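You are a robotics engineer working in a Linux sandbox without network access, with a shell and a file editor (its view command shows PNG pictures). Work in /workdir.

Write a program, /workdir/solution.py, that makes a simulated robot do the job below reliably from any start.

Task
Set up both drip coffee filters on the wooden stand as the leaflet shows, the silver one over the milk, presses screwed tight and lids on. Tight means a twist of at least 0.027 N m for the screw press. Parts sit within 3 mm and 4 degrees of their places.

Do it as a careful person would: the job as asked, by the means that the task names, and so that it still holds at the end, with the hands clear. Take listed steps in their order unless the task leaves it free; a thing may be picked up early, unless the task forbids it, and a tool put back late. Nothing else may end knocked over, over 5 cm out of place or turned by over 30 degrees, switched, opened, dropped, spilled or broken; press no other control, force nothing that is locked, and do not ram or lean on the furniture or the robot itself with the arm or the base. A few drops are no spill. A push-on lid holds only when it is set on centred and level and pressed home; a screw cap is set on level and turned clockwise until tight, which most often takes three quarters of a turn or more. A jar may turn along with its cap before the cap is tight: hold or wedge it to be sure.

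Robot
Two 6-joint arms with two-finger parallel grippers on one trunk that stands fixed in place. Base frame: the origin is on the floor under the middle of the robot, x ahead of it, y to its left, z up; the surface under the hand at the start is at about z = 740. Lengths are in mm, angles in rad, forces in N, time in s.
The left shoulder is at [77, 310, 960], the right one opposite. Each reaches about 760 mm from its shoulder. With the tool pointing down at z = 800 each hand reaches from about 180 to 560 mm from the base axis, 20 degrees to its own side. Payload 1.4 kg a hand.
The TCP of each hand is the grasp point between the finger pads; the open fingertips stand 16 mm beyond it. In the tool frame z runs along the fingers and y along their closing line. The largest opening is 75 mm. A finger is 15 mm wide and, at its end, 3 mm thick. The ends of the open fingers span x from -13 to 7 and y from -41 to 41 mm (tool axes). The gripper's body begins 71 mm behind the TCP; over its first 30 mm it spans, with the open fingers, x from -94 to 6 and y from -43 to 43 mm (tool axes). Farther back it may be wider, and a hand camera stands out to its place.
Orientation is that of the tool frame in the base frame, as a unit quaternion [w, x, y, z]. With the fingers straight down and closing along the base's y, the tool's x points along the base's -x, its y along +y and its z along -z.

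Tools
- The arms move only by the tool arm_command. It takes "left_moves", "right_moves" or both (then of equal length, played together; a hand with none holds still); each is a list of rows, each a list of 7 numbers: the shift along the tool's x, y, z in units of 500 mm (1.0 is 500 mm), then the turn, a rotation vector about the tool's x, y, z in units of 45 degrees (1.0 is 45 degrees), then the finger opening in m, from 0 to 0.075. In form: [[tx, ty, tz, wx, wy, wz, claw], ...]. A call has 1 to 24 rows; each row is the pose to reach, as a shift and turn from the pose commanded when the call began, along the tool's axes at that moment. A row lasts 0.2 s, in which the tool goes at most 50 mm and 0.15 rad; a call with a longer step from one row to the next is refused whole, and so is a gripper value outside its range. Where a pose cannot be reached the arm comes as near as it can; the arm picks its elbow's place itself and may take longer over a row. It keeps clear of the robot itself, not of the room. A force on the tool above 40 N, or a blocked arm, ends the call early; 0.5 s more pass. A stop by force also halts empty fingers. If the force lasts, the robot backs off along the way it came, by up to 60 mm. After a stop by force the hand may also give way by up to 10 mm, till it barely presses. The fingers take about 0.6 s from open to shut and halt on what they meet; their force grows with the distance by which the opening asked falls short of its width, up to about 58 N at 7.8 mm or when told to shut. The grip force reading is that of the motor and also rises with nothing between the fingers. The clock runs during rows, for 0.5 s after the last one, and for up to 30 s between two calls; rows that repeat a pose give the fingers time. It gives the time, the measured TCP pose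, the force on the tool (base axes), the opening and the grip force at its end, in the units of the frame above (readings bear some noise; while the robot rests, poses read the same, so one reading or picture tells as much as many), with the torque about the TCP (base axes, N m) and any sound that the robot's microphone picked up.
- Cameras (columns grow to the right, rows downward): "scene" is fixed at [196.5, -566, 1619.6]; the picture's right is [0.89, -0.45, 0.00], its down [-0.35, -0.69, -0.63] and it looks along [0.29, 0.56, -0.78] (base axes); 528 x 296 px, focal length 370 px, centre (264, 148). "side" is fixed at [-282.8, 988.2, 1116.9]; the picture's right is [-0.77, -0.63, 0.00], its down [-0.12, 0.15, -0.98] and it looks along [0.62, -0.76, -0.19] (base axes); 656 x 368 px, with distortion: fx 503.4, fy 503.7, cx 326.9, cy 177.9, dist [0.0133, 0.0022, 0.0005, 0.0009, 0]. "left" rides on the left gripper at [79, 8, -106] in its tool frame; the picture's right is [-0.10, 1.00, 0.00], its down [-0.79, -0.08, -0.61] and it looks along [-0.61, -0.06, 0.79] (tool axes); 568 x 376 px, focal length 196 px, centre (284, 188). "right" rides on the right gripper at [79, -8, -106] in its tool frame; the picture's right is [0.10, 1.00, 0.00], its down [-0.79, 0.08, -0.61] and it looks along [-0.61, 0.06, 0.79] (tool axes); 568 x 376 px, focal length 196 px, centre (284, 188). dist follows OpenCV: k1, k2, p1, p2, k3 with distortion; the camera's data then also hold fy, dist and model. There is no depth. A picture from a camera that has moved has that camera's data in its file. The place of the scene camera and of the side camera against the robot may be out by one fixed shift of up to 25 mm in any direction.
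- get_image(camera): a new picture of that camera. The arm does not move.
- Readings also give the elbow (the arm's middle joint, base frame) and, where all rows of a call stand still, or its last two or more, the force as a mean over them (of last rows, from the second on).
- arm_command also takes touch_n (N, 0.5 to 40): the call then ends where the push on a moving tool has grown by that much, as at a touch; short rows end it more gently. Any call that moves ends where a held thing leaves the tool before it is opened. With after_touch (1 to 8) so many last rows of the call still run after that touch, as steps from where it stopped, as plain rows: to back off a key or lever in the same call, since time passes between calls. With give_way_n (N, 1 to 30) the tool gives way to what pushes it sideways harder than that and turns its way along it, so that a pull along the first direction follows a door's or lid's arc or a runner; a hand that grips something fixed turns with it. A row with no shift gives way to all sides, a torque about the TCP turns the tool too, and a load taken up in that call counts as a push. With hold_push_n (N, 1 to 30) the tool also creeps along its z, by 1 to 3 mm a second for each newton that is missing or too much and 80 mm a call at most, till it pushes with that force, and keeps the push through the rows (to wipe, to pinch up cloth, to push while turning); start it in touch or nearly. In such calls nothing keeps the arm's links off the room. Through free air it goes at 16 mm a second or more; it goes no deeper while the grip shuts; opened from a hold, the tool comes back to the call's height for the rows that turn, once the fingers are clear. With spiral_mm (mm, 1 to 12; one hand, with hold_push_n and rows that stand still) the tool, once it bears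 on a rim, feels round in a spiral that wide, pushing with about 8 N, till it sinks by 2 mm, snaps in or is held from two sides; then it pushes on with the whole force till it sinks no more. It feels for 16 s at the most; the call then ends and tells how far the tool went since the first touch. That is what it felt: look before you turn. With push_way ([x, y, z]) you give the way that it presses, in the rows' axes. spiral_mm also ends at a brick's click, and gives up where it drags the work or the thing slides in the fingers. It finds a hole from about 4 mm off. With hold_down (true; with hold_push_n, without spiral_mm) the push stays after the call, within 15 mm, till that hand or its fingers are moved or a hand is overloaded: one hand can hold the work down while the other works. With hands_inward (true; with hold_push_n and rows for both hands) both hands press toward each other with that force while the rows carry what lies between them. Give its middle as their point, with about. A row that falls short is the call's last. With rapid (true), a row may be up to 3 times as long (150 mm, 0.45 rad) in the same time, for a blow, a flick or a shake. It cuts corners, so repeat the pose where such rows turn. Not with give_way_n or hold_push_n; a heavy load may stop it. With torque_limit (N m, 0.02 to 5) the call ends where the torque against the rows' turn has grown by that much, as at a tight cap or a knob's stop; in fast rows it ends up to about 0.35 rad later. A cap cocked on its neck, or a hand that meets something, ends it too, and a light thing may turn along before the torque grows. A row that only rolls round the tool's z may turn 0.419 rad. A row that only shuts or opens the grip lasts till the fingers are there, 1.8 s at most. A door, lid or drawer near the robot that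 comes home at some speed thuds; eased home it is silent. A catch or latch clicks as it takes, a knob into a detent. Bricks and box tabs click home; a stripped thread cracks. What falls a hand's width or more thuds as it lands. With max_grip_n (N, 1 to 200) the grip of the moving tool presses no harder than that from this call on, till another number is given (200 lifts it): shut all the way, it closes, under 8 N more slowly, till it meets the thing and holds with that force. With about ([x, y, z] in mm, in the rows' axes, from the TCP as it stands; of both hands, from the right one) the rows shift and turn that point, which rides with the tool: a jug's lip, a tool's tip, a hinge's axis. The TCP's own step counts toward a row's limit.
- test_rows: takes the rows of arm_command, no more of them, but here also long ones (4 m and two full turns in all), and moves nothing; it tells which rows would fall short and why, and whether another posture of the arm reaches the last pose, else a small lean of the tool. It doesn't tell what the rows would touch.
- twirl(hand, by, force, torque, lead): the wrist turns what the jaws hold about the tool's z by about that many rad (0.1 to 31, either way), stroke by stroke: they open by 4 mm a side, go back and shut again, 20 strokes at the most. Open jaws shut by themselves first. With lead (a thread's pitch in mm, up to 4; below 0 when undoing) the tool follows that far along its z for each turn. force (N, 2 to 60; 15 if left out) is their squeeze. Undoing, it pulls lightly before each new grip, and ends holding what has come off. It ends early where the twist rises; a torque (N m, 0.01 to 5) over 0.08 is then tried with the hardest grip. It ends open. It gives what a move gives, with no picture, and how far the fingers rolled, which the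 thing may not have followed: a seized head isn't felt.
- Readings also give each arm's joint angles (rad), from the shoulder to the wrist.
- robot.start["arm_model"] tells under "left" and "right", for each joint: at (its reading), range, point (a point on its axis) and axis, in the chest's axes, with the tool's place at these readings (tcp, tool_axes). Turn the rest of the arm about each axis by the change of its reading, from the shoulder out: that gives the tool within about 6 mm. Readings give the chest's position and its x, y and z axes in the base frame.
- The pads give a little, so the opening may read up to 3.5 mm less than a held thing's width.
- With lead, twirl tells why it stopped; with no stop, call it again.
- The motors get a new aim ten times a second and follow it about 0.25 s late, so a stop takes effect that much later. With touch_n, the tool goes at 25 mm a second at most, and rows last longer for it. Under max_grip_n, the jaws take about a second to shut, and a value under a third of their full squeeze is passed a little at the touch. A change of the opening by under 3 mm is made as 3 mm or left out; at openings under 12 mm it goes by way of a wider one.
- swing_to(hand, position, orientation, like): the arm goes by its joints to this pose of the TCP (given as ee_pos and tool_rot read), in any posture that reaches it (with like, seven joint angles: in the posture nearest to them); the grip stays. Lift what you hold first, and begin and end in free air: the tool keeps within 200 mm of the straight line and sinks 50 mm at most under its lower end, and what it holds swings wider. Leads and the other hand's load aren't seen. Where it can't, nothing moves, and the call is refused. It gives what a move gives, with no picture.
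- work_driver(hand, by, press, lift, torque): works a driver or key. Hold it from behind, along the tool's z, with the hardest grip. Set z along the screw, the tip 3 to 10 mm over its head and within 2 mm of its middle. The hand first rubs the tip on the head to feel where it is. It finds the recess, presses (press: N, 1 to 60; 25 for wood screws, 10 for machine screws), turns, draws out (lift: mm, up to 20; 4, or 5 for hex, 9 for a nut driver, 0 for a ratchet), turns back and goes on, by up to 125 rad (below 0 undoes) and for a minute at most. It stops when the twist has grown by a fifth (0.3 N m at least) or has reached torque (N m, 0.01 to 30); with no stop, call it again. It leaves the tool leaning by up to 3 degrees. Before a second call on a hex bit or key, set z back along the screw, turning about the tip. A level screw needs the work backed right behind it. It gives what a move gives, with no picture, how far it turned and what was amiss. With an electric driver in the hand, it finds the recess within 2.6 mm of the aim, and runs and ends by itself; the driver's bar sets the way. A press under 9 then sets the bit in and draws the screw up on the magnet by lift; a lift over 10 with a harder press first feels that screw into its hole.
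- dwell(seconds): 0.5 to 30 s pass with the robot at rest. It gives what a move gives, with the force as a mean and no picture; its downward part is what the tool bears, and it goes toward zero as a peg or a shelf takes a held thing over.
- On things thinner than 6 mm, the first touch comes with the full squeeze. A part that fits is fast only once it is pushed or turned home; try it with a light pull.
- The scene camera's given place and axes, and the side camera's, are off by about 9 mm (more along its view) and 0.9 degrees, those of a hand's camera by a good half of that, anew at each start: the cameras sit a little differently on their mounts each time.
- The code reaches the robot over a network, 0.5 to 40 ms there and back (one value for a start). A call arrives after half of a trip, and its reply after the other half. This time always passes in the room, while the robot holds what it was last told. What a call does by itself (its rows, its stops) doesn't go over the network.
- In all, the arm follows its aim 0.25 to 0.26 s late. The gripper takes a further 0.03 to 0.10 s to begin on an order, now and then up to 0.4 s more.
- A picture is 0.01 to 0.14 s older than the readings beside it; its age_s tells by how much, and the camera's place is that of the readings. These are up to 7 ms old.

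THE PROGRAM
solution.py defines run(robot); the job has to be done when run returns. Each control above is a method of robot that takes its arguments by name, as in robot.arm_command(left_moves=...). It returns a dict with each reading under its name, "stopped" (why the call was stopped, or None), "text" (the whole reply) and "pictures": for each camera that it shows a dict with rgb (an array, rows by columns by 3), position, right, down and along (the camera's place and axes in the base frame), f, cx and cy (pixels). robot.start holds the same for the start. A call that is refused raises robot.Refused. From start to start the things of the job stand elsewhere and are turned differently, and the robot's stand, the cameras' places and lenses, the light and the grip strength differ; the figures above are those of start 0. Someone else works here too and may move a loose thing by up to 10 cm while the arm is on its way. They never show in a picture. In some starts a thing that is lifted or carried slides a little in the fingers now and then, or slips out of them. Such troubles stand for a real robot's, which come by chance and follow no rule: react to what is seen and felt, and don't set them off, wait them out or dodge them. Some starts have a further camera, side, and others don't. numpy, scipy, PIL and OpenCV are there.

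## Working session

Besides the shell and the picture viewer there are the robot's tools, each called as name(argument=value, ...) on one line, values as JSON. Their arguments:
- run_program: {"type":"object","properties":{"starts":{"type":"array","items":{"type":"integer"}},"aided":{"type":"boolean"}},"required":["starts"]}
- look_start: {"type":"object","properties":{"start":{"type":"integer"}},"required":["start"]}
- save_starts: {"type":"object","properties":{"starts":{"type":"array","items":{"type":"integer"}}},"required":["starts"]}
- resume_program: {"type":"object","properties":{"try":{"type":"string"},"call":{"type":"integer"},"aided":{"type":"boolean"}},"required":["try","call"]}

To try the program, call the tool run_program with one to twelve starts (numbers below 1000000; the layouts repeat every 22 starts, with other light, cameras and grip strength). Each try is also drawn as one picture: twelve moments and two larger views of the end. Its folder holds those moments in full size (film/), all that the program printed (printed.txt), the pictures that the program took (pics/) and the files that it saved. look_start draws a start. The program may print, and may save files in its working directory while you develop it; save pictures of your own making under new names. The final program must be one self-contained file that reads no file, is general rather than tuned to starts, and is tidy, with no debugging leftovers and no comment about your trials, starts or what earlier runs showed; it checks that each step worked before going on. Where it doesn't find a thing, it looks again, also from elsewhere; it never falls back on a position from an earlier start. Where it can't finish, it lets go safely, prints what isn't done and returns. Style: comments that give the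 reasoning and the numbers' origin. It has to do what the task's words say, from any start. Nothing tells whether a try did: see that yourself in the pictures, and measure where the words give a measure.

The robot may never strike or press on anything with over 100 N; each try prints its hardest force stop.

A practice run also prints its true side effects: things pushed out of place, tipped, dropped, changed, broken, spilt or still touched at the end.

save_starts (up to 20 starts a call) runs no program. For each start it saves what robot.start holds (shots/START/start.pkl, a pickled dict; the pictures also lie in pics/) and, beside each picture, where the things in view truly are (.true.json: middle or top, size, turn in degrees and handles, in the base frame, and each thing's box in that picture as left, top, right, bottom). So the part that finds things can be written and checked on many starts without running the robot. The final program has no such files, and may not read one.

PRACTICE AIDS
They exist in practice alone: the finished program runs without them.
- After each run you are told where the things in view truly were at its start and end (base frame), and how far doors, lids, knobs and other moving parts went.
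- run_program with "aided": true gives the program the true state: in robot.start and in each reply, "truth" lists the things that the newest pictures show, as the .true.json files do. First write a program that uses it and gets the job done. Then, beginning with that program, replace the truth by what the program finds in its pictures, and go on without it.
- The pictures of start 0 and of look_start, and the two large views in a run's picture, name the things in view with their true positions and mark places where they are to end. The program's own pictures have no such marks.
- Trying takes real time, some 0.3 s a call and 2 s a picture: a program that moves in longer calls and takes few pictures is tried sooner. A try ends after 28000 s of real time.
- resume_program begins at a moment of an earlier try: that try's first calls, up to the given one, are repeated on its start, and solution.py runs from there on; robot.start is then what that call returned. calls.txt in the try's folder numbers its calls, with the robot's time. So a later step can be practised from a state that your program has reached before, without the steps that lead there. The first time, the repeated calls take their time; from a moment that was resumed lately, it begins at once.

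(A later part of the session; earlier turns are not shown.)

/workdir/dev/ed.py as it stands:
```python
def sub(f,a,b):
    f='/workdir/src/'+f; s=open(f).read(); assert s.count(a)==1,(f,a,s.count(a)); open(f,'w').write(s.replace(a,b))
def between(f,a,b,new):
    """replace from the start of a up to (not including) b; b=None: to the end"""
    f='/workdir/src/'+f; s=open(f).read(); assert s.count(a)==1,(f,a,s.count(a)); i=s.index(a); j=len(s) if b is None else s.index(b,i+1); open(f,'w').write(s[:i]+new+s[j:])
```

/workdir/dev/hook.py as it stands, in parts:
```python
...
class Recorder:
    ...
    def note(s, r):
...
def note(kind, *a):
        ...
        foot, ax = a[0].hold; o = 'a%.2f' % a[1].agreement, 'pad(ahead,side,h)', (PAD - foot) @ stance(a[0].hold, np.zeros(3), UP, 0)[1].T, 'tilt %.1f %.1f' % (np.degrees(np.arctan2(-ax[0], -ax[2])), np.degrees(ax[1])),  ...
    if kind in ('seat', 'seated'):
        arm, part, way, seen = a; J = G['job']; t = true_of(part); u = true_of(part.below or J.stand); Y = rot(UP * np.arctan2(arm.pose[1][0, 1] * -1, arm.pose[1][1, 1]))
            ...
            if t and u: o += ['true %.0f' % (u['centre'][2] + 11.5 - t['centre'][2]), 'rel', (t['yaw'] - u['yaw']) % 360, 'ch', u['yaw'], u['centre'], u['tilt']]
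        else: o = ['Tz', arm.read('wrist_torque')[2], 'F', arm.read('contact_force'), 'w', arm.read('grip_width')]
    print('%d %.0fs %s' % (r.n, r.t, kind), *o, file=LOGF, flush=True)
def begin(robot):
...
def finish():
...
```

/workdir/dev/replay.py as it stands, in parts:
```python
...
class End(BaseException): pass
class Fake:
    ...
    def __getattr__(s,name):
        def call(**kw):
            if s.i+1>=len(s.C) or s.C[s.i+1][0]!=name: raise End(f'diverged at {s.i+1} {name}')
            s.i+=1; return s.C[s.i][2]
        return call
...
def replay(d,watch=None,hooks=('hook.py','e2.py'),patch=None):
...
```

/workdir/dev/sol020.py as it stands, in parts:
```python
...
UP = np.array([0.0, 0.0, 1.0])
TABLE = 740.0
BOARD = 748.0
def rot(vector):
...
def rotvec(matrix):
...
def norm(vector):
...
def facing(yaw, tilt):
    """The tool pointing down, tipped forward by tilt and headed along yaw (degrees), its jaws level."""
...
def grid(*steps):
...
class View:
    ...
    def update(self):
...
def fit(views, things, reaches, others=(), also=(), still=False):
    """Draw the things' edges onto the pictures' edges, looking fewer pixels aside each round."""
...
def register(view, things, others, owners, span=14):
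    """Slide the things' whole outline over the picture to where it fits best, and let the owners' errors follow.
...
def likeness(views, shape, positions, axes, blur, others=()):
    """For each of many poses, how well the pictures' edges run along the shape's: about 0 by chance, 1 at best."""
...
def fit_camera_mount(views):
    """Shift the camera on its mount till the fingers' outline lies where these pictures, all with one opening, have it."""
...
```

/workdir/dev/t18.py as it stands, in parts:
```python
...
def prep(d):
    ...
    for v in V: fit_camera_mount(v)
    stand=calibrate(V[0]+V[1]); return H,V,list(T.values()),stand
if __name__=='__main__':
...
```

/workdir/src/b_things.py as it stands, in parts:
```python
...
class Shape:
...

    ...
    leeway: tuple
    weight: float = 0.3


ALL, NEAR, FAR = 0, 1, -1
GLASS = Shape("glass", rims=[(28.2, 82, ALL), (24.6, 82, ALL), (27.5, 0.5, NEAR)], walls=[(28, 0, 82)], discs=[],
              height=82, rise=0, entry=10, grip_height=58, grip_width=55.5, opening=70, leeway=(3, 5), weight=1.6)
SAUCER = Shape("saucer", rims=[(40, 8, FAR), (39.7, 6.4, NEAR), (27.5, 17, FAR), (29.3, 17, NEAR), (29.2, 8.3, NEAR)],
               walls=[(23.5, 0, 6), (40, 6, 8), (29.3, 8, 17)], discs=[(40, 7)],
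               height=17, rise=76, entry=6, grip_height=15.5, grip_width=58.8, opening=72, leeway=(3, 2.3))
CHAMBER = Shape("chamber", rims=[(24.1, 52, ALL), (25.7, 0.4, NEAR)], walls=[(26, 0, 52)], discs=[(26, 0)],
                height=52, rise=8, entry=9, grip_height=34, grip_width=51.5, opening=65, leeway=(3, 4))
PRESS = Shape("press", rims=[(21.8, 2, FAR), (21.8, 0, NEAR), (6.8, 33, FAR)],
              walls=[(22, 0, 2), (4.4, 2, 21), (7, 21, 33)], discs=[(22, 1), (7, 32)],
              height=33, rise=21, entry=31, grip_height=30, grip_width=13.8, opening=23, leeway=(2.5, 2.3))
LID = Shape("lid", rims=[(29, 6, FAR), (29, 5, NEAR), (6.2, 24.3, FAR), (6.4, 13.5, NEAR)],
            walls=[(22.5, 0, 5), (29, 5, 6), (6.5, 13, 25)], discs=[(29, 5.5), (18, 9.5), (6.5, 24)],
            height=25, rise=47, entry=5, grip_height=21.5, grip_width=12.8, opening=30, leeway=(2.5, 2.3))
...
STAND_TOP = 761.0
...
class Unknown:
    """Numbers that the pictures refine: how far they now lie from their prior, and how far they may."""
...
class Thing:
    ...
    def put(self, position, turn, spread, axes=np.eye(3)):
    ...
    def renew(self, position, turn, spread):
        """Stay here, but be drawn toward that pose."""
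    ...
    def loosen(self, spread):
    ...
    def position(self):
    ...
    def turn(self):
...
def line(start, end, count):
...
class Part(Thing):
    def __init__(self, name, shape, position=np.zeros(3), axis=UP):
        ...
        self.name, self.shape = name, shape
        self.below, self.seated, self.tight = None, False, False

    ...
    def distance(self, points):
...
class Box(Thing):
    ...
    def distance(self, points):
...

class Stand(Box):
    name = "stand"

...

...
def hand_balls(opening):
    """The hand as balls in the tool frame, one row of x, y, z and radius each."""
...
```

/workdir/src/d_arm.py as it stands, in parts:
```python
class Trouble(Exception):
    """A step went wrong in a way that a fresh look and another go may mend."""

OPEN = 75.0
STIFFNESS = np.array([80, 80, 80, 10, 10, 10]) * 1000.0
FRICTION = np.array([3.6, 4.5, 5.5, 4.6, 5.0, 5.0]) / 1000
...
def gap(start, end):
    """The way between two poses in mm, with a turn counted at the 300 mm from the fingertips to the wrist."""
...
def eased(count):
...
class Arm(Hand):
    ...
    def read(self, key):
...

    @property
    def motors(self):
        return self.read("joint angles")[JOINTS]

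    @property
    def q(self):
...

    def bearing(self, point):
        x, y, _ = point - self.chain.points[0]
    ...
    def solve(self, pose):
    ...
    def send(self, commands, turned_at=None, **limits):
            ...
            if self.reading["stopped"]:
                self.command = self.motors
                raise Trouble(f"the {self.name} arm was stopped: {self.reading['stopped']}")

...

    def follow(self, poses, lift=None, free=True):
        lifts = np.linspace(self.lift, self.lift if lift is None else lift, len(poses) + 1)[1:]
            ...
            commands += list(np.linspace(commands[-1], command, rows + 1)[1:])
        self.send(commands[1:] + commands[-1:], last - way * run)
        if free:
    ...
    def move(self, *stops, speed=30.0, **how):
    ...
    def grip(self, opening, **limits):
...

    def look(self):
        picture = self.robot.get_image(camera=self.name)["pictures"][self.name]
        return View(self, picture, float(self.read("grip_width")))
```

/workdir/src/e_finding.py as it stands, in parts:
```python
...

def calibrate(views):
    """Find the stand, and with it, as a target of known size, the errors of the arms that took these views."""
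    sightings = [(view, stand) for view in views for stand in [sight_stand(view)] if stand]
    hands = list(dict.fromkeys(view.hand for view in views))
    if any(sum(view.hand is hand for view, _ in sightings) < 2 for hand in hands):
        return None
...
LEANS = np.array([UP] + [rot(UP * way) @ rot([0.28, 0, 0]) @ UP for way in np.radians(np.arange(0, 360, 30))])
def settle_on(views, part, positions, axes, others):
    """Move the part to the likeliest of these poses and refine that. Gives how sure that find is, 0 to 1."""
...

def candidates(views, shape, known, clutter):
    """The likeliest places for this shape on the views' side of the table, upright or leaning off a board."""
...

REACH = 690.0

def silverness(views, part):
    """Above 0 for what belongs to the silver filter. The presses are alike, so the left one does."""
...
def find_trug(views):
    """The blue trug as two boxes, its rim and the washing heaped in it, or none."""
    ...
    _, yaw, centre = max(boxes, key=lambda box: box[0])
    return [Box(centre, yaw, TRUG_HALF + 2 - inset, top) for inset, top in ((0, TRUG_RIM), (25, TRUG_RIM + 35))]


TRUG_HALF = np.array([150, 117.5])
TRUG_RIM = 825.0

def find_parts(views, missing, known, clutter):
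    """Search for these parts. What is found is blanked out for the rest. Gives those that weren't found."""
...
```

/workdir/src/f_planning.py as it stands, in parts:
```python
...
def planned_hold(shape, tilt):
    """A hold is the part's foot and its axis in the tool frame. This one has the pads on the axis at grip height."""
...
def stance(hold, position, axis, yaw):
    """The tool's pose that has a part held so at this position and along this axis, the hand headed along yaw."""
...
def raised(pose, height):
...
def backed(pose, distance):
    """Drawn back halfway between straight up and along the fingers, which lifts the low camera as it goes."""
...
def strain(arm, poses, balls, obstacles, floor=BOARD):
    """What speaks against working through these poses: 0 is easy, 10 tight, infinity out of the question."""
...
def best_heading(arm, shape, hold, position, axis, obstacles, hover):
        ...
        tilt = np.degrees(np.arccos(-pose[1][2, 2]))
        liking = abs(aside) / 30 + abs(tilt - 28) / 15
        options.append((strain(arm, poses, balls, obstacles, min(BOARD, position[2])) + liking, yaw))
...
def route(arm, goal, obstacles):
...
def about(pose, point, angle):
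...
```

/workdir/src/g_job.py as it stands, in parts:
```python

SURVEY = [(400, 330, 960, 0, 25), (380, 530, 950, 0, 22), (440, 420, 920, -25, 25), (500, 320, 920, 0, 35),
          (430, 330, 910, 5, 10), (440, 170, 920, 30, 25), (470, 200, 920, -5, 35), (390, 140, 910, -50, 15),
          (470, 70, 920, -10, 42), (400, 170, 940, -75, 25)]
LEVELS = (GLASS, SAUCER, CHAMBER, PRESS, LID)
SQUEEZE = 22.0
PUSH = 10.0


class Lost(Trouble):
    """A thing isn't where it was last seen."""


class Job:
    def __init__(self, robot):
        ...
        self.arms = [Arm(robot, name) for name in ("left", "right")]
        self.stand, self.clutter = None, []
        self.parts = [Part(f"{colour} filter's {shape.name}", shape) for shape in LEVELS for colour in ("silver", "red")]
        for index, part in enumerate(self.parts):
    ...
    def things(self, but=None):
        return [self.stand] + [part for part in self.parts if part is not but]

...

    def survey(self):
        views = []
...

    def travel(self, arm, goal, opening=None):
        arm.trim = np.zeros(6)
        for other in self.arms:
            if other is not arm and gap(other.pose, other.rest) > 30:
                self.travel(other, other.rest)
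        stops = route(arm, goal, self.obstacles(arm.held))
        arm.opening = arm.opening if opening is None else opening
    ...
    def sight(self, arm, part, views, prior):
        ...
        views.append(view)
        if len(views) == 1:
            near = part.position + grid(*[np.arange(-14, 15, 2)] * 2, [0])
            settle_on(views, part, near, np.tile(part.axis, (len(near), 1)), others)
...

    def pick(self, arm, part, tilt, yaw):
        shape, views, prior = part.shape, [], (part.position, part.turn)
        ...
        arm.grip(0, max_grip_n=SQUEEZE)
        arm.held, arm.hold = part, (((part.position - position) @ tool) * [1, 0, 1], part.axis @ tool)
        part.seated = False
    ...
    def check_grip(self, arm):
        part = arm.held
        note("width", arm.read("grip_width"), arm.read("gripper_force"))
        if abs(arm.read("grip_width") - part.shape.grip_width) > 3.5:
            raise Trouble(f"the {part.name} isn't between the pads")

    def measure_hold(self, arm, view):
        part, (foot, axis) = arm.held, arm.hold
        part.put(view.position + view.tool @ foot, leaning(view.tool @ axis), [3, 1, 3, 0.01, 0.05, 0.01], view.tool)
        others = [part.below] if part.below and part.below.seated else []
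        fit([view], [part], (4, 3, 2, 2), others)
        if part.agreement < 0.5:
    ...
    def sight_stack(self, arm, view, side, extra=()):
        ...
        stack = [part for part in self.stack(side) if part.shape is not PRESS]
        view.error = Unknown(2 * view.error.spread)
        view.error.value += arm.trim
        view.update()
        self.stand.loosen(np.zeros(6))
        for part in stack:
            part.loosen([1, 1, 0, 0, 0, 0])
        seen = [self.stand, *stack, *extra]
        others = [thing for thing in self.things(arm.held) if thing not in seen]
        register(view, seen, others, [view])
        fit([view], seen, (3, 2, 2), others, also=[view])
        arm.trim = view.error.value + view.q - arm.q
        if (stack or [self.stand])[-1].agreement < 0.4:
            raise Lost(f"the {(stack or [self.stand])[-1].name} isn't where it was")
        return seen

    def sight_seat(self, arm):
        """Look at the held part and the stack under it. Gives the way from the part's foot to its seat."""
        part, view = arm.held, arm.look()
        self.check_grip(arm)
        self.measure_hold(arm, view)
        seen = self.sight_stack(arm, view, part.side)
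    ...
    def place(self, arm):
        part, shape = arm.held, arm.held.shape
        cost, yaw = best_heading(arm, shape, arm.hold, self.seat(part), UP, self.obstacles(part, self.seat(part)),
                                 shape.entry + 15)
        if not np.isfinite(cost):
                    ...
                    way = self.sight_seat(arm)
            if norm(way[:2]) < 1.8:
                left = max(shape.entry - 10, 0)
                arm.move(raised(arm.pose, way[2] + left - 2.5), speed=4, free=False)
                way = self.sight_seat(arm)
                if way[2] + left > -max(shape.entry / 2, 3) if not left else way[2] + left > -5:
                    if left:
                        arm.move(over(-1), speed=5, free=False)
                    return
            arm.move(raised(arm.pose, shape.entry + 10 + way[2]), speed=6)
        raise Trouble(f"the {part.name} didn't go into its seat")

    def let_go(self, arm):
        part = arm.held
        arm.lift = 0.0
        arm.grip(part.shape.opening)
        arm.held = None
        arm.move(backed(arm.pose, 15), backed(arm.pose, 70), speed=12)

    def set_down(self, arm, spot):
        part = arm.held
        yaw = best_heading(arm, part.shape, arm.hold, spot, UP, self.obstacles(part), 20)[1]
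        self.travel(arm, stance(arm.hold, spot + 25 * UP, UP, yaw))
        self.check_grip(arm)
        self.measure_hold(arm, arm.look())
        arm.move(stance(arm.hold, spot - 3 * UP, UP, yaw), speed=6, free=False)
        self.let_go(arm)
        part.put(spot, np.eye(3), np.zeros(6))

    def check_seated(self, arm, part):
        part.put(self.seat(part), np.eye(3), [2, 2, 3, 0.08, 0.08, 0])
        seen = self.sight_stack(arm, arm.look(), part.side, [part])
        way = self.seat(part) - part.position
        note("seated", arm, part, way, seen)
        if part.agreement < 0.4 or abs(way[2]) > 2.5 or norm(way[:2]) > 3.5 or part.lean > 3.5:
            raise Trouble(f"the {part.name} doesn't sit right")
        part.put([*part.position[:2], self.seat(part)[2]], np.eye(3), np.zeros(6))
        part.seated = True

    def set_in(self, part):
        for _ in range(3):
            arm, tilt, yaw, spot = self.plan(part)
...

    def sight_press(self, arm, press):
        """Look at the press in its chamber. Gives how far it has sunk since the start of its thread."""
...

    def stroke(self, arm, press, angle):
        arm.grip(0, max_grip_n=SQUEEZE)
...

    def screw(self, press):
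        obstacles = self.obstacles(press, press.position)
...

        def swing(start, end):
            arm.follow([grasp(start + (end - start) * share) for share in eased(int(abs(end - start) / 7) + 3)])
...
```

```bash
cd /workdir/dev && python - <<'E'
from ed import *
sub('b_things.py','''class Stand(Box):
''','''class Trug(Box):
    def edges(self, eye, step):
        """The straight parts of the rim, between its rounded corners."""
        corners = np.column_stack([self.half * [[1, 1], [-1, 1], [-1, -1], [1, -1]], [self.top - TABLE] * 4])
        local = np.vstack([line(0.9 * a + 0.1 * b, 0.1 * a + 0.9 * b, 25) for a, b in zip(corners, np.roll(corners, -1, 0))])
        return self.position + local[:, :3] @ self.turn.T, local[:, 3:] @ self.turn.T

    def may_hide(self, eye, thing):
        return False


class Stand(Box):
''')
sub('e_finding.py','''    return [Box(centre, yaw, TRUG_HALF + 2 - inset, top) for inset, top in ((0, TRUG_RIM), (25, TRUG_RIM + 35))]
''','''    trug = Trug(centre, yaw, TRUG_HALF, TRUG_RIM)
    trug.loosen([20, 20, 0, 0, 0, 0.08])
    fit([view for view in views if norm(view.eye - trug.position) < 600], [trug], (12, 9, 6, 4, 2))
    return [trug, Box(trug.position[:2], np.arctan2(*trug.turn[1::-1, 0]), TRUG_HALF - 23, TRUG_RIM + 35)]
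''')
E
cat > t19.py <<'E'
from t18 import *
import os
R=[d for d in sorted(os.listdir('/workdir/runs')) if d[:3] in ('016','018','020')]
for d in R:
    H,V,T,stand=prep(d)
    b=find_trug(V[0]+V[1])[0]; t=[t for t in T if 'trug' in t['name']][0]; s=[t for t in T if 'stand' in t['name']][0]
    dd=(s['yaw']-np.degrees(np.arctan2(stand.turn[1,0],stand.turn[0,0]))+90)%180-90; Rr=rot(UP*np.radians(dd))
    P=np.array([[x,t['centre'][1]+117.5,800] for x in (450,585,720)]); mine=(P-[*s['centre'][:2],740])@Rr+stand.position
    print(d[4:],b.distance(mine).round(),'%.2f'%b.agreement,end='; ')
E
python t19.py
```

```text
start0 [-10. -25. -20.] 0.41; start1 [5. 5. 6.] 0.82; start10 [9. 8. 7.] 0.76; start2 [10.  9.  9.] 0.74; start3 [10. 11. 11.] 0.75; start4 [7. 6. 6.] 0.87; start5 [-16. -20. -14.] 0.48; start6 [ 8.  9. 11.] 0.78; start7 [11. 11. 11.] 0.69; start8 [7. 7. 7.] 0.75; start9 [6. 7. 7.] 0.78; start12 [6. 4. 3.] 0.86; start13 [6. 6. 6.] 0.78; start14 [8. 8. 9.] 0.73; start13 [6. 6. 6.] 0.79; start2 [8. 8. 7.] 0.75; start3 [ 8.  9. 10.] 0.74; 
```

```bash
cd /workdir/dev && python - <<'E'
from ed import *
between('e_finding.py','    points = points[norm(points - np.median(points, 0)) < 260]','TRUG_HALF = ','''    centre, sides, angle = cv2.minAreaRect(points[norm(points - np.median(points, 0)) < 260, :2].astype(np.float32))
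    # The near walls look blue at rim height too, so that box is only a first guess, to be fitted to the rim's edges.
    near, trugs = [view for view in views if norm(view.eye[:2] - centre) < 550], []
    for shift in grid([-25, 0, 25], [-25, 0, 25]):
        trugs.append(Trug(centre + shift, np.radians(angle + 90 * (sides[1] > sides[0])), TRUG_HALF, TRUG_RIM))
        trugs[-1].loosen([30, 30, 0, 0, 0, 0.2])
        fit(near, trugs[-1:], (14, 10, 6, 4, 2))
    trug = max(trugs, key=lambda trug: trug.agreement)
    return [Box(trug.position[:2], np.arctan2(*trug.turn[1::-1, 0]), TRUG_HALF + margin, top)
            for margin, top in ((8, TRUG_RIM), (-20, TRUG_RIM + 35))]


''')
E
sed -i "s/,'%.2f'%b.agreement//" t19.py; time python t19.py
```

```text
start0 [-2. -3. -5.]; start1 [-3. -3. -2.]; start10 [ 0. -0. -1.]; start2 [2. 1. 1.]; start3 [2. 3. 3.]; start4 [-1. -2. -2.]; start5 [-1.  0.  2.]; start6 [-0.  1.  3.]; start7 [3. 3. 3.]; start8 [-1. -1. -1.]; start9 [-2. -1. -1.]; start12 [-2. -4. -5.]; start13 [-2. -2. -2.]; start14 [-0.  0.  1.]; start13 [-2. -2. -2.]; start2 [ 0. -0. -1.]; start3 [1. 1. 1.]; 
real	0m20.784s
user	0m20.767s
sys	0m0.184s
```

```bash
cd /workdir && cp -r src src_020 && cd dev && python - <<'E'
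from ed import *
# ---- arm
sub('d_arm.py','''OPEN = 75.0
''','''class Stopped(Trouble):
    """The robot ended a move early."""


OPEN = 75.0
''')
sub('d_arm.py','''                self.command = self.motors
                raise Trouble(f"the {self.name} arm was stopped''','''                self.command, self.lift = self.motors, 0.0
                raise Stopped(f"the {self.name} arm was stopped''')
sub('d_arm.py','def follow(self, poses, lift=None, free=True):','def follow(self, poses, lift=None, free=True, **limits):')
sub('d_arm.py','self.send(commands[1:] + commands[-1:], last - way * run)','self.send(commands[1:] + commands[-1:], last - way * run, **limits)')
sub('d_arm.py','''    def look(self):
''','''    def grips(self, shape):
        return abs(self.read("grip_width") - shape.grip_width) < 3.5

    def look(self):
''')
# ---- finding
between('e_finding.py','def candidates(views','REACH = 690.0','''def candidates(views, shape, stand, known, clutter):
    """The likeliest places for this shape on the views' side of the table, upright or leaning off a board."""
    hand = views[0].hand
    places = grid(np.arange(220, 740, 4), hand.side * np.arange(-40, 560, 4), [BOARD - 2])
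    places = places[norm((places - hand.chain.points[0])[:, :2]) < REACH]
    places[stand.distance(places) < 0, 2] = STAND_TOP
    for thing in known + clutter:
        places = places[thing.distance(places + 10 * UP) > 0]
    scores = likeness(views, shape, places, np.tile(UP, (len(places), 1)), 1.3, known)
    for _ in range(5):
        place = places[scores.argmax()]
        scores[norm(places - place) < 30] = -1
        part = Part("", shape)
        sureness = settle_on(views, part, *poses_round(shape, place), known)
        middle = part.position + part.axis * shape.height / 2
        if norm((middle - hand.chain.points[0])[:2]) < REACH and all(
                thing.distance(part.position + 10 * UP) > 0 for thing in known + clutter):
            yield sureness, part, silverness(views, part)


def poses_round(shape, place):
    """The feet and axes of a part that stands or leans near this place."""
    near = grid(*[np.linspace(-1, 1, 9) * (6 + shape.height / 8)] * 2, [0])
    axes = np.repeat(LEANS, len(near), 0)
    return place + np.tile(near, (len(LEANS), 1)) - (axes - UP) * [1, 1, 0] * shape.height / 2, axes


''')
between('e_finding.py','def find_parts(views',None,'''def find_parts(views, missing, stand, known, clutter):
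    """Search for these parts. What is found is blanked out for the rest. Gives those that weren't found."""
    known, lost = list(known), []
    for shape in (SAUCER, LID, CHAMBER, PRESS, GLASS):
        wanted = [part for part in missing if part.shape is shape]
        if not wanted:
            continue
        pool = [entry for hand in {view.hand for view in views}
                for entry in candidates([view for view in views if view.hand is hand], shape, stand, known, clutter)]
        finds = []
        for sureness, seen, silver in sorted(pool, key=lambda entry: -entry[0]):
            if sureness > shape.sure and all(norm(seen.position - other.position) > 40 for _, other in finds):
                finds.append((silver, seen))
        note("pool", shape.name, sorted([round(float(e[0]), 2) for e in pool])[::-1][:4], [round(float(f[0]), 2) for f in finds[:2]])
        finds = sorted(finds[:len(wanted)], key=lambda find: -find[0])
        if len(finds) < len(wanted):
            lost += wanted
            continue
        for part, (_, seen) in zip(wanted, finds):
            part.put(seen.position, seen.turn, [5, 5, 3, 0.1, 0.1, 0])
            known.append(part)
    return lost
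''')
sub('b_things.py','''    weight: float = 0.3
''','''    weight: float = 0.3
    sure: float = 0.42
''')
sub('b_things.py','leeway=(3, 5), weight=1.6)','leeway=(3, 5), weight=1.6,\n              sure=0.24)')
sub('f_planning.py','liking = abs(aside) / 30 + abs(tilt - 28) / 15','liking = abs(aside) / 30 + abs(tilt - 28) / 15 + max(tilt - 50, 0) / 5')
# ---- job
between('g_job.py','    def survey(self):','    def travel(self','''    def look_round(self):
        """Pictures of the table by both hands, each time from other places than the time before."""
        shift, views = SURVEY_SHIFTS[self.rounds % len(SURVEY_SHIFTS)], []
        lowest = max(part.position[2] + part.shape.height for part in self.parts) + 50
        for arm in self.arms:
            own = [] if self.rounds else [View(arm, self.robot.start["pictures"][arm.name], OPEN)]
            for x, y, z, yaw, tilt in SURVEY + shift:
                pose = np.array([x, y * arm.side, max(z, lowest)]), facing(yaw * arm.side, tilt)
                if arm.solve(pose) is not None:
                    arm.move(pose)
                    own.append(arm.look())
            arm.move(arm.rest)
            if not self.rounds:
                fit_camera_mount(own)
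            views += own
        self.rounds += 1
        return views

    def find_stand(self, views):
        """Make sure of the stand, or else search for it. What stands on it is taken to have gone along."""
        if self.stand:
            self.stand.loosen([4, 4, 0, 0, 0, 0.02])
            fit(views, [self.stand], (4, 3, 2), self.parts, also=views)
            note("stand", round(self.stand.agreement, 2))
            if self.stand.agreement > 0.55:
                return True
        stand = calibrate(views)
        if stand is None:
            return False
        # Side 1 is the left one, or once work has begun, the one that was.
        if stand.turn[:, 0] @ (self.stand.turn[:, 0] if self.stand else [0, 1, 0]) < 0:
            stand.put(stand.position, rot(UP * np.pi) @ stand.turn, [20, 20, 0, 0, 0, 0.1])
        self.stand, self.clutter = stand, find_trug(views)
        for part in self.parts:
            if part.seated:
                part.put(self.seat(part), np.eye(3), np.zeros(6))
        return True

    def survey(self):
        """Find the stand, see what stands on it, and find all other parts."""
        views, missing = [], None
        for _ in SURVEY_SHIFTS:
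            views += self.look_round()
            if not self.find_stand(views):
                continue
            if missing is None:
                askew = self.inspect_stacks()
                loose = missing = [part for part in self.parts if not part.seated and part not in askew]
                known = [self.stand]
                self.park()
            known += [part for part in self.parts if part not in missing]
            missing, known = find_parts(views, missing, self.stand, known, self.clutter), []
            if not missing:
                break
        else:
            raise Trouble(f"the {missing[0].name if missing else 'stand'} wasn't found")
        for part in loose:
            if part.lean < 5 and abs(part.position[2] - BOARD) < 4:
                part.put([*part.position[:2], BOARD], np.eye(3), [5, 5, 0.5, 0.002, 0.002, 0])
        fit(views, [self.stand, *loose], (3, 2), self.parts, also=self.arms + views)
        note("surveyed", self)

    def park(self, but=None):
        for arm in self.arms:
            if arm is not but and gap(arm.pose, arm.rest) > 30:
                arm.trim = np.zeros(6)
                arm.move(*route(arm, arm.rest, self.obstacles(arm.held)), speed=32)
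                arm.grip(OPEN)

''')
sub('g_job.py','''        arm.trim = np.zeros(6)
        for other in self.arms:
            if other is not arm and gap(other.pose, other.rest) > 30:
                self.travel(other, other.rest)
''','''        self.park(but=arm)
        arm.trim = np.zeros(6)
''')
between('g_job.py','SURVEY = [','LEVELS = ','''SURVEY = np.array([(400, 330, 960, 0, 25), (380, 530, 950, 0, 22), (440, 420, 920, -25, 25), (500, 320, 920, 0, 35),
                   (430, 330, 910, 5, 10), (440, 170, 920, 30, 25), (470, 200, 920, -5, 35), (390, 140, 910, -50, 15),
                   (470, 70, 920, -10, 42), (400, 170, 940, -75, 25)])
SURVEY_SHIFTS = [(0, 0, 0, 0, 0), (-110, 20, 0, 0, -10), (-30, 40, 30, -10, -5)]
''')
sub('g_job.py','''        self.stand, self.clutter = None, []
''','''        self.stand, self.clutter, self.rounds = None, [], 0
''')
between('g_job.py','''        if len(views) == 1:
            near''','''    def pick(self''','''        view.error = Unknown(2 * view.error.spread)
        view.error.value += arm.trim
        view.update()
        register(view, [part], others, [view])
        part.renew(*prior, [2, 2, 1.5, 0.03, 0.03, 0])
        fit(views, [part], (3, 2, 2), others, also=views)
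        arm.trim = view.error.value + view.q - arm.q
        fit([view], [part], (2,), others, still=True)
        note("sight", arm, part)
        if part.agreement < (0.45 if len(views) == 1 else 0.35):
            raise Lost(f"the {part.name} isn't where it was")

''')
between('g_job.py','''        arm.held, arm.hold = part, (((part''','''    def measure_hold''','''        note("width", arm.read("grip_width"), arm.read("gripper_force"))
        if not arm.grips(shape):
            raise Trouble(f"the {part.name} isn't between the pads")
        arm.held, arm.hold = part, (((part.position - position) @ tool) * [1, 0, 1], part.axis @ tool)
        arm.move(raised(arm.pose, 20), speed=8, lift=shape.weight)
        self.measure_hold(arm, arm.look())

''')
sub('g_job.py','''        part, (foot, axis) = arm.held, arm.hold
''','''        part, (foot, axis) = arm.held, arm.hold
        if not arm.grips(part.shape):
            raise Trouble(f"the {part.name} has left the hand")
''')
sub('g_job.py','''        part, view = arm.held, arm.look()
        self.check_grip(arm)
''','''        part, view = arm.held, arm.look()
''')
sub('g_job.py','''        register(view, seen, others, [view])
        fit([view], seen, (3, 2, 2), others, also=[view])
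''','''        register(view, seen, others, [view])
        if len(stack) > 1 and not extra:
            # Each part has 1.5 mm of play in the one below, and the top one's adds up.
            stack[-1].loosen([2.5, 2.5, 0, 0, 0, 0])
            register(view, stack[-1:], others + seen[:-1], stack[-1:], span=7)
        fit([view], seen, (3, 2, 2), others, also=[view])
''')
between('g_job.py','''            if norm(way[:2]) < 1.8:
                left''','''    def sight_press''','''            if norm(way[:2]) < 1.8:
                arm.move(raised(arm.pose, way[2] + deep - 2.5), speed=4, free=False)
                way = self.sight_seat(arm)
                if way[2] + deep > -max(min(shape.entry, 10) / 2, 3):
                    if deep:
                        arm.move(over(-1), speed=5, free=False)
                    return
            arm.move(raised(arm.pose, shape.entry + 10 + way[2]), speed=6)
        raise Trouble(f"the {part.name} didn't go into its seat")

    def let_go(self, arm):
        arm.lift = 0.0
        arm.grip(arm.held.shape.opening)
        arm.held = None
        arm.move(backed(arm.pose, 15), backed(arm.pose, 70), speed=12)

    def set_down(self, arm, spot):
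        part = arm.held
        yaw = best_heading(arm, part.shape, arm.hold, spot, UP, self.obstacles(part), 20)[1]
        self.travel(arm, stance(arm.hold, spot + 25 * UP, UP, yaw))
        self.measure_hold(arm, arm.look())
        arm.move(stance(arm.hold, spot - 3 * UP, UP, yaw), speed=6, free=False)
        part.put(spot, np.eye(3), np.zeros(6))
        self.let_go(arm)

    def sits_right(self, arm, part):
        """Look at a part on its seat. Tells whether it is home; raises Lost if it isn't there at all."""
        view = arm.look()
        part.put(self.seat(part), np.eye(3), [2, 2, 3, 0.08, 0.08, 0])
        seen = self.sight_stack(arm, view, part.side, [part])
        way = self.seat(part) - part.position
        note("seated", arm, part, way, seen)
        # A press stands loose and askew till it is screwed, and then sinks.
        rise, lean = (7, 9) if part.shape is PRESS else (2.5, 3.5)
        if part.agreement > 0.4 and abs(way[2]) < rise and norm(way[:2]) < 3.5 and part.lean < lean:
            part.put([*part.position[:2], self.seat(part)[2]], np.eye(3), np.zeros(6))
            return True
        if part.agreement < 0.55:
            settle_on([view], part, *poses_round(part.shape, self.seat(part) + UP * part.shape.entry / 2), [])
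            note("askew", arm, part, self.seat(part) - part.position, [part])
        if part.agreement < 0.55:
            raise Lost(f"the {part.name} isn't on its seat")
        return False

    def inspect(self, part):
        """Look at a part's seat from up to three sides. Tells whether the part is there, be it home or askew."""
        seat, obstacles, looks = self.seat(part), self.obstacles(), []
        for arm, tilt, aside in itertools.product(self.arms, (15, 30, 45), (-30, 0, 30)):
            pose = backed(stance(planned_hold(part.shape, tilt), seat, UP, arm.bearing(seat) + aside), 75)
            cost = strain(arm, [pose], hand_balls(OPEN), obstacles) + abs(tilt - 25) / 10 + abs(aside) / 100
            looks.append((cost + (gap(arm.pose, arm.rest) < 30), arm, pose))
        there = part.seated = False
        for cost, arm, pose in sorted(looks, key=lambda look: look[0])[:3]:
            if np.isfinite(cost) and not part.seated:
                self.travel(arm, pose, OPEN)
                try:
                    part.seated, there = self.sits_right(arm, part), True
                    found = part.position, part.turn
                except Lost:
                    part.put(seat, np.eye(3), np.zeros(6))
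        if there:
            part.put(*found, np.zeros(6))
        return there

    def inspect_stacks(self):
        """Go down each stack to the first part that is there. Gives those that are there, but askew."""
        askew = []
        for side in (1, -1):
            for part in self.parts[::-1]:
                if part.side == side and (part.seated or part.may_be_seated) and self.inspect(part):
                    askew += [] if part.seated else [part]
                    break
        return askew

    def set_in(self, part):
        """Bring a part to its seat, or if no hand can do that in one go, to a spot from which one can."""
        arm, tilt, yaw, spot = self.plan(part)
        part.may_be_seated = norm((part.position - self.seat(part))[:2]) < 30
        self.pick(arm, part, tilt, yaw)
        part.may_be_seated = spot is None
        if spot is not None:
            return self.set_down(arm, spot)
        self.place(arm)
        self.let_go(arm)
        part.seated = self.sits_right(arm, part)
        if not part.seated:
            raise Trouble(f"the {part.name} doesn't sit right")

''')
sub('g_job.py','''        part, shape = arm.held, arm.held.shape
        cost, yaw''','''        part, shape = arm.held, arm.held.shape
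        deep = max(shape.entry - 10, 0)
        cost, yaw''')
sub('b_things.py','self.below, self.seated, self.tight = None, False, False','self.below, self.may_be_seated, self.seated, self.tight = None, False, False, False')
between('g_job.py','    def stroke(self','    def screw(self','''    def stroke(self, arm, press, angle, push):
        """Grip the knob, bear down on it and turn it. Tells whether the twist rose as at a tight thread."""
        arm.grip(0, max_grip_n=SQUEEZE)
        if not arm.grips(PRESS):
            raise Trouble(f"the knob of the {press.name} isn't between the pads")
        pose, firm = arm.pose, False
        arm.follow([pose] * 3, lift=-push, free=False)
        try:
            arm.follow([about(pose, press.position, -angle * share) for share in eased(int(angle / 7) + 3)],
                       free=False, torque_limit=TWIST)
        except Stopped as stop:
            if "torque" not in str(stop):
                raise
            firm = True
        note("stroke", arm, press, firm)
        arm.follow([arm.pose] * 2, lift=0.0, free=False)
        arm.grip(PRESS.opening)
        return firm

''')
between('g_job.py','''        def swing(start, end):''',None,'''        def swing(end):
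            start = np.degrees(rotvec(arm.pose[1] @ grasp()[1].T)[2])
            arm.follow([grasp(start + (end - start) * share) for share in eased(int(abs(end - start) / 7) + 3)])

        self.travel(arm, backed(grasp(), 40), PRESS.opening)
        self.sight_press(arm, press)
        arm.move(backed(grasp(), 15), speed=10)
        self.sight_press(arm, press)
        arm.move(grasp(), speed=6)
        stops, depths = 0, []
        for turned in np.arange(0, MOST_TURNS * 360, angle):
            swing(angle / 2)
            depths.append(self.sight_press(arm, press))
            note("knob miss", (arm.pose[0] - grasp(angle / 2)[0]) @ rot(UP * np.radians(yaw + angle / 2)))
            firm = self.stroke(arm, press, angle, PUSH if turned < 8 * 360 else 1.4 * PUSH)
            stops = stops + 1 if firm else 0
            press.tight = stops >= 2 and max(depths[-2:]) > SUNK
            if press.tight:
                break
        swing(0)
        arm.move(backed(arm.pose, 15), backed(arm.pose, 40), speed=10)
        self.sight_press(arm, press)
        if not press.tight:
            raise Trouble(f"the {press.name} doesn't get tight")

    def free_hand(self, arm):
        """Set down what the hand still holds, or open it, and draw it clear."""
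        part = arm.held
        if part and arm.grips(part.shape):
            arm.move(raised(arm.pose, part.shape.entry + 10), speed=8, lift=part.shape.weight)
            spot = self.free_spot(part, [(arm, arm.hold)])
            if spot is None:
                raise Trouble(f"there is no room to set the {part.name} down")
            self.set_down(arm, spot)
            part.may_be_seated = False
        elif gap(arm.pose, arm.rest) > 30:
            arm.held, arm.lift = None, 0.0
            if arm.opening == 0:
                arm.grip(min(arm.read("grip_width") + 10, OPEN))
            ways = [pose for pose in (backed(arm.pose, 50), backed(arm.pose, 20)) if arm.solve(pose) is not None]
            arm.move(*ways[:1] or [arm.pose], speed=12)

    def to_do(self):
        """The parts that aren't done, in the leaflet's order. Of each pair the far one goes first, while it is free."""
        undone = [part for part in self.parts if not part.seated or part.shape is PRESS and not part.tight]
        far = 1 if self.stand is None or self.stand.turn[0, 0] > 0 else -1
        return sorted(undone, key=lambda part: (LEVELS.index(part.shape), part.side != far))

    def work(self):
        """Take the next step till none is left. After a setback, free the hands and look at everything anew."""
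        sure, setbacks = False, 0
        for _ in range(MOST_STEPS):
            try:
                if not sure:
                    for arm in self.arms:
                        self.free_hand(arm)
                    self.park()
                    self.survey()
                    sure = True
                if not self.to_do():
                    self.inspect_stacks()
                    if self.to_do():
                        raise Trouble("a stack isn't as it was left")
                    return
                part = self.to_do()[0]
                (self.screw if part.seated else self.set_in)(part)
            except (Trouble, self.robot.Refused) as trouble:
                print(f"Setback: {trouble}.")
                note("SETBACK", trouble)
                sure, setbacks = False, setbacks + 1
                if setbacks > MOST_SETBACKS:
                    return

    def retire(self):
        for arm in self.arms:
            for _ in range(3):
                try:
                    self.free_hand(arm)
                    self.park(but=next(other for other in self.arms if other is not arm))
                    break
                except (Trouble, self.robot.Refused) as trouble:
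                    print(f"While clearing the hands: {trouble}.")


def run(robot):
    job = Job(robot)
    job.work()
    job.retire()
    for part in job.to_do():
        print(f"Not done: the {part.name} isn't {'tight' if part.seated else 'in its place'}.")
    if not job.to_do():
        print("Both filters are set up.")
''')
sub('g_job.py','''PUSH = 10.0
''','''PUSH = 10.0
TWIST = 0.045
SUNK = 3.0
MOST_TURNS = 12
MOST_STEPS = 40
MOST_SETBACKS = 8
''')
E
cat > e2.py <<'E'
_run=run
def run(robot):
    robot=begin(robot); t0=time.process_time()
    try: _run(robot)
    except Exception as e:
        note('FAIL',traceback.format_exc()); print(repr(e))
    note('END cpu',round(time.process_time()-t0)); finish()
E
python - <<'E'
s=open('/workdir/dev/hook.py').read()
s=s.replace("if kind in ('seat', 'seated'):","if kind in ('seat', 'seated', 'askew'):")
s=s.replace("else: o = ['Tz',","else: o = [a[2], 'Tz',")
open('/workdir/dev/hook.py','w').write(s)
E
cd /workdir && dev/build.sh dev/hook.py dev/e2.py && cd dev && cat > t20.py <<'E'
import sys,replay
m,log=replay.replay(sys.argv[1]); open('/tmp/'+sys.argv[1]+'.log','w').write(log)
E
cat > /tmp/p.py <<'E'
E
time python t20.py 020_start13; tail -5 /tmp/020_start13.log | cut -c1-200
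```

```text
1580 solution.py
diverged at 67 arm_command
60 93s hold a0.67 pad(ahead,side,h) [ 1.5  0.5 57.6] tilt 39.3 0.1 [-0.3  0.6  1.3] t0/1
60 93s seat rel [ 2.  -0.5  1. ] true [ 2.1  0.5 -0. ] t0.3/1 a 0.70 trim [ 2.   1.4  1.  -4.4 -2.9  0.2] F [-2.   0.9 -0.5]
64 97s seated rel [-0.1 -0.1  0.6] true [ 1.2  0.  -0. ] t0.1/0 a 0.70 0.61 trim [ 0.1  1.1  4.3 -3.6 -0.4  2.6] F [ 0.5 -0.4  1.2]
64 97s plan red filter's glass [(0.8, 1.2, 'right', 40), (0.8, 1.2, 'right', 40), (inf, 0.2, 'left', 30)]
64 97s route -13 1
real	0m15.196s
user	0m15.248s
sys	0m0.227s
```

```bash
cd /workdir/dev && python - <<'E'
from ed import *
between('g_job.py','    def look_round(self):','    def travel(self','''    def look_round(self, shift):
        """Pictures of the table by both hands, from above all that stands on it."""
        lowest, views = max(part.position[2] + part.shape.height for part in self.parts) + 50, []
        self.park()
        for arm in self.arms:
            own, arm.opening = [], OPEN
            for x, y, z, yaw, tilt in SURVEY + shift:
                pose = np.array([x, y * arm.side, max(z, lowest)]), facing(yaw * arm.side, tilt)
                if arm.solve(pose) is not None:
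                    arm.move(pose)
                    own.append(arm.look())
            arm.move(arm.rest)
            if not arm.mount_shift.any():
                own.insert(0, View(arm, self.robot.start["pictures"][arm.name], OPEN))
                fit_camera_mount(own)
            views += own
        return views

    def find_stand(self, views, hands):
        """Make sure of the stand, or else search for it. What stands on it is taken to have gone along."""
        if self.stand:
            self.stand.loosen([4, 4, 0, 0, 0, 0.02])
            fit(views, [self.stand], (4, 3, 2), self.parts, also=views)
            note("stand", round(self.stand.agreement, 2))
            if self.stand.agreement > 0.55:
                return True
        stand = calibrate(views, hands)
        if stand is None:
            return False
        # Side 1 is the left one, or once work has begun, the one that was.
        if stand.turn[:, 0] @ (self.stand.turn[:, 0] if self.stand else [0, 1, 0]) < 0:
            stand.put(stand.position, rot(UP * np.pi) @ stand.turn, [20, 20, 0, 0, 0, 0.1])
        self.stand, self.clutter = stand, find_trug(views)
        for part in self.parts:
            if part.seated:
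                part.put(self.seat(part), np.eye(3), np.zeros(6))
        return True

    def survey(self):
        """Find the stand, see what stands on it, and find all other parts. The first time, calibrate the arms too."""
        hands, shifts = [] if self.stand else self.arms, list(SURVEY_SHIFTS)

        def look_for(name):
            if not shifts:
                raise Trouble(f"the {name} wasn't found")
            return self.look_round(shifts.pop(0))

        views = look_for("stand")
        while not self.find_stand(views, hands):
            views += look_for("stand")
        placed = self.inspect_stacks()
        loose = [part for part in self.parts if part not in placed]
        # The recesses look like parts, so the stand is blanked out at first, and searched only if something is missing.
        missing = find_parts(views, loose, self.stand, [self.stand, *placed], self.clutter)
        while missing:
            views += look_for(missing[0].name)
            known = [part for part in self.parts if part not in missing]
            missing = find_parts(views, missing, self.stand, known, self.clutter)
        for part in loose:
            if part.lean < 5 and abs(part.position[2] - BOARD) < 4:
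                part.put([*part.position[:2], BOARD], np.eye(3), [5, 5, 0.5, 0.002, 0.002, 0])
        fit(views, [self.stand, *loose], (3, 2), placed, also=hands + views)
        note("surveyed", self)

    def park(self, but=None):
        for arm in self.arms:
            if arm is not but and gap(arm.pose, arm.rest) > 100:
                arm.trim = np.zeros(6)
                arm.move(*route(arm, arm.rest, self.obstacles(arm.held)), speed=32)

''')
sub('g_job.py','''            if arm is not but and gap(arm.pose, arm.rest) > 100:''','''            if arm is not but and not arm.parked:''')
sub('g_job.py','(gap(arm.pose, arm.rest) < 30)','arm.parked')
sub('g_job.py','elif gap(arm.pose, arm.rest) > 30:','elif not arm.parked:')
sub('g_job.py','''                    self.park()
                    self.survey()''','''                    self.survey()''')
sub('g_job.py',"self.stand, self.clutter, self.rounds = None, [], 0","self.stand, self.clutter = None, []")
sub('g_job.py','''        return [self.stand] + [part for part in self.parts if part is not but]''','''        return [thing for thing in (self.stand, *self.parts) if thing and thing is not but]''')
between('g_job.py','    def inspect_stacks(self):','    def set_in(self','''    def inspect_stacks(self):
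        """Go down each stack to the first part that is there. Gives all parts on the stand, home or askew."""
        tops = [next((part for part in self.parts[::-1] if part.side == side and part.may_be_seated and self.inspect(part)),
                     None) for side in (1, -1)]
        return [part for part in self.parts if part.seated or part in tops]

''')
sub('d_arm.py','''    def bearing(self''','''    @property
    def parked(self):
        return norm(self.pose[0] - self.rest[0]) < 40

    def bearing(self''')
sub('e_finding.py','''def calibrate(views):
    """Find the stand, and with it, as a target of known size, the errors of the arms that took these views."""''','''def calibrate(views, hands):
    """Find the stand, and with it, as a target of known size, the errors of these hands."""''')
sub('e_finding.py','''    hands = list(dict.fromkeys(view.hand for view in views))
    if any(''','''    if len(sightings) < 2 or any(''')
s=open('t18.py').read().replace('calibrate(V[0]+V[1])','calibrate(V[0]+V[1],H)'); open('t18.py','w').write(s)
s=open('replay.py').read()
s=s.replace("""            if s.i+1>=len(s.C) or s.C[s.i+1][0]!=name: raise End(f'diverged at {s.i+1} {name}')
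""","""            if s.i+1>=len(s.C): raise End(f'ended at {s.i+1}')
            if s.C[s.i+1][0]!=name: raise End(f'diverged at {s.i+1} {name}')
""")
open('replay.py','w').write(s)
E
for r in 020_start13 020_start3; do (python t20.py $r; tail -3 /tmp/$r.log | cut -c1-200) & done; wait; grep -h " sight \| press " /tmp/020_start13.log | sed -e 's/ trim.*//' | awk '{printf "%s | ", $0} END {print ""}' | sed 's/  */ /g' | cut -c1-3500; grep " sight " /tmp/020_start3.log | cut -c1-120
```

```text
diverged at 61 get_image
57 90s seat rel [ 1.5 -1.2 13.5] true [ 2.  -0.7 13. ] t0.8/0 a 0.55 trim [4.4 2.1 0.7 3.7 2.4 1.6] F [ 0.4 -0.1 -1.6]
59 92s hold a0.74 pad(ahead,side,h) [ 0.3 -0.  60.3] tilt 45.6 -0.2 [-0.3  2.3  3.1] t1/2
59 92s seat rel [ 1.7 -0.7 10.6] true [ 3.4 -1.2  7. ] t1.0/2 a 0.57 trim [4.8 1.5 0.1 2.2 2.7 2.9] F [-3.3  0.9  3.3]
diverged at 176 get_image
172 246s seat rel [-1.  -1.3 11.7] true [-0.5 -0.8 11. ] t0.3/0 a 0.81 0.79 0.75 trim [ 0.8  3.1 -2.3 -0.3 -0.2 -1. ] F [-1.  -0.8  0.4]
174 248s hold a0.88 pad(ahead,side,h) [-0.9 -0.6 33.5] tilt 40.5 -0.0 [-0.1 -0.   1.7] t0/0
174 248s seat rel [ 0.7 -0.8  0.8] true [ 0.8 -0.5  0. ] t0.1/0 a 0.74 0.78 0.72 trim [ 0.8  2.7 -3.   0.4 -0.8 -1.7] F [-2.   0.6  1.9]
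42 57s pool press [0.61, 0.6, 0.21, 0.15] [368.05, -304.49] | 44 73s sight a0.67 [0.6 0.7 0.6] t0/0 | 46 75s sight a0.68 [-0.1 1.1 1.1] t0/0 | 48 77s sight a0.76 [-0.3 1.4 1.5] t0/0 | 67 106s sight a0.67 [-0.5 -1.4 1. ] t0/0 | 69 108s sight a0.74 [-0.5 -1.3 1.3] t0/0 | 71 110s sight a0.72 [ 0. -1.3 1.3] t0/0 | 91 141s sight a0.69 [-0.6 -0.9 1.4] t0/0 | 93 143s sight a0.69 [-0.5 -1.1 1.5] t0/0 | 95 145s sight a0.60 [-0.3 -1.1 1.5] t1/0 | 114 168s sight a0.75 [-0.5 1.3 0.8] t0/0 | 116 170s sight a0.74 [-0.7 1.3 1. ] t0/0 | 118 172s sight a0.67 [-0.9 1.4 0.2] t0/0 | 137 197s sight a0.73 [-0.2 1.8 1. ] t0/0 | 139 199s sight a0.73 [-0.7 1.9 1.5] t0/0 | 141 201s sight a0.76 [-0.8 2. 1.7] t0/0 | 159 229s sight a0.83 [ 0.1 -2.6 1.1] t1/0 | 161 231s sight a0.87 [ 0.8 -2.8 1.4] t0/0 | 163 233s sight a0.89 [ 0.9 -3. 1.7] t0/0 | 
44 74s sight a0.65 [3.5 1.1 0.8] t0/0 trim [ 1.9  3.1 -0.5 -0.6 -1.5  0.6]
46 76s sight a0.68 [2.8 1.2 1.2] t0/0 trim [ 1.8  0.9  0.3 -1.1 -2.2  0.2]
48 78s sight a0.85 [2.2 1.5 1.6] t0/0 trim [ 1.5  2.1 -0.6 -0.6 -1.  -0.5]
```

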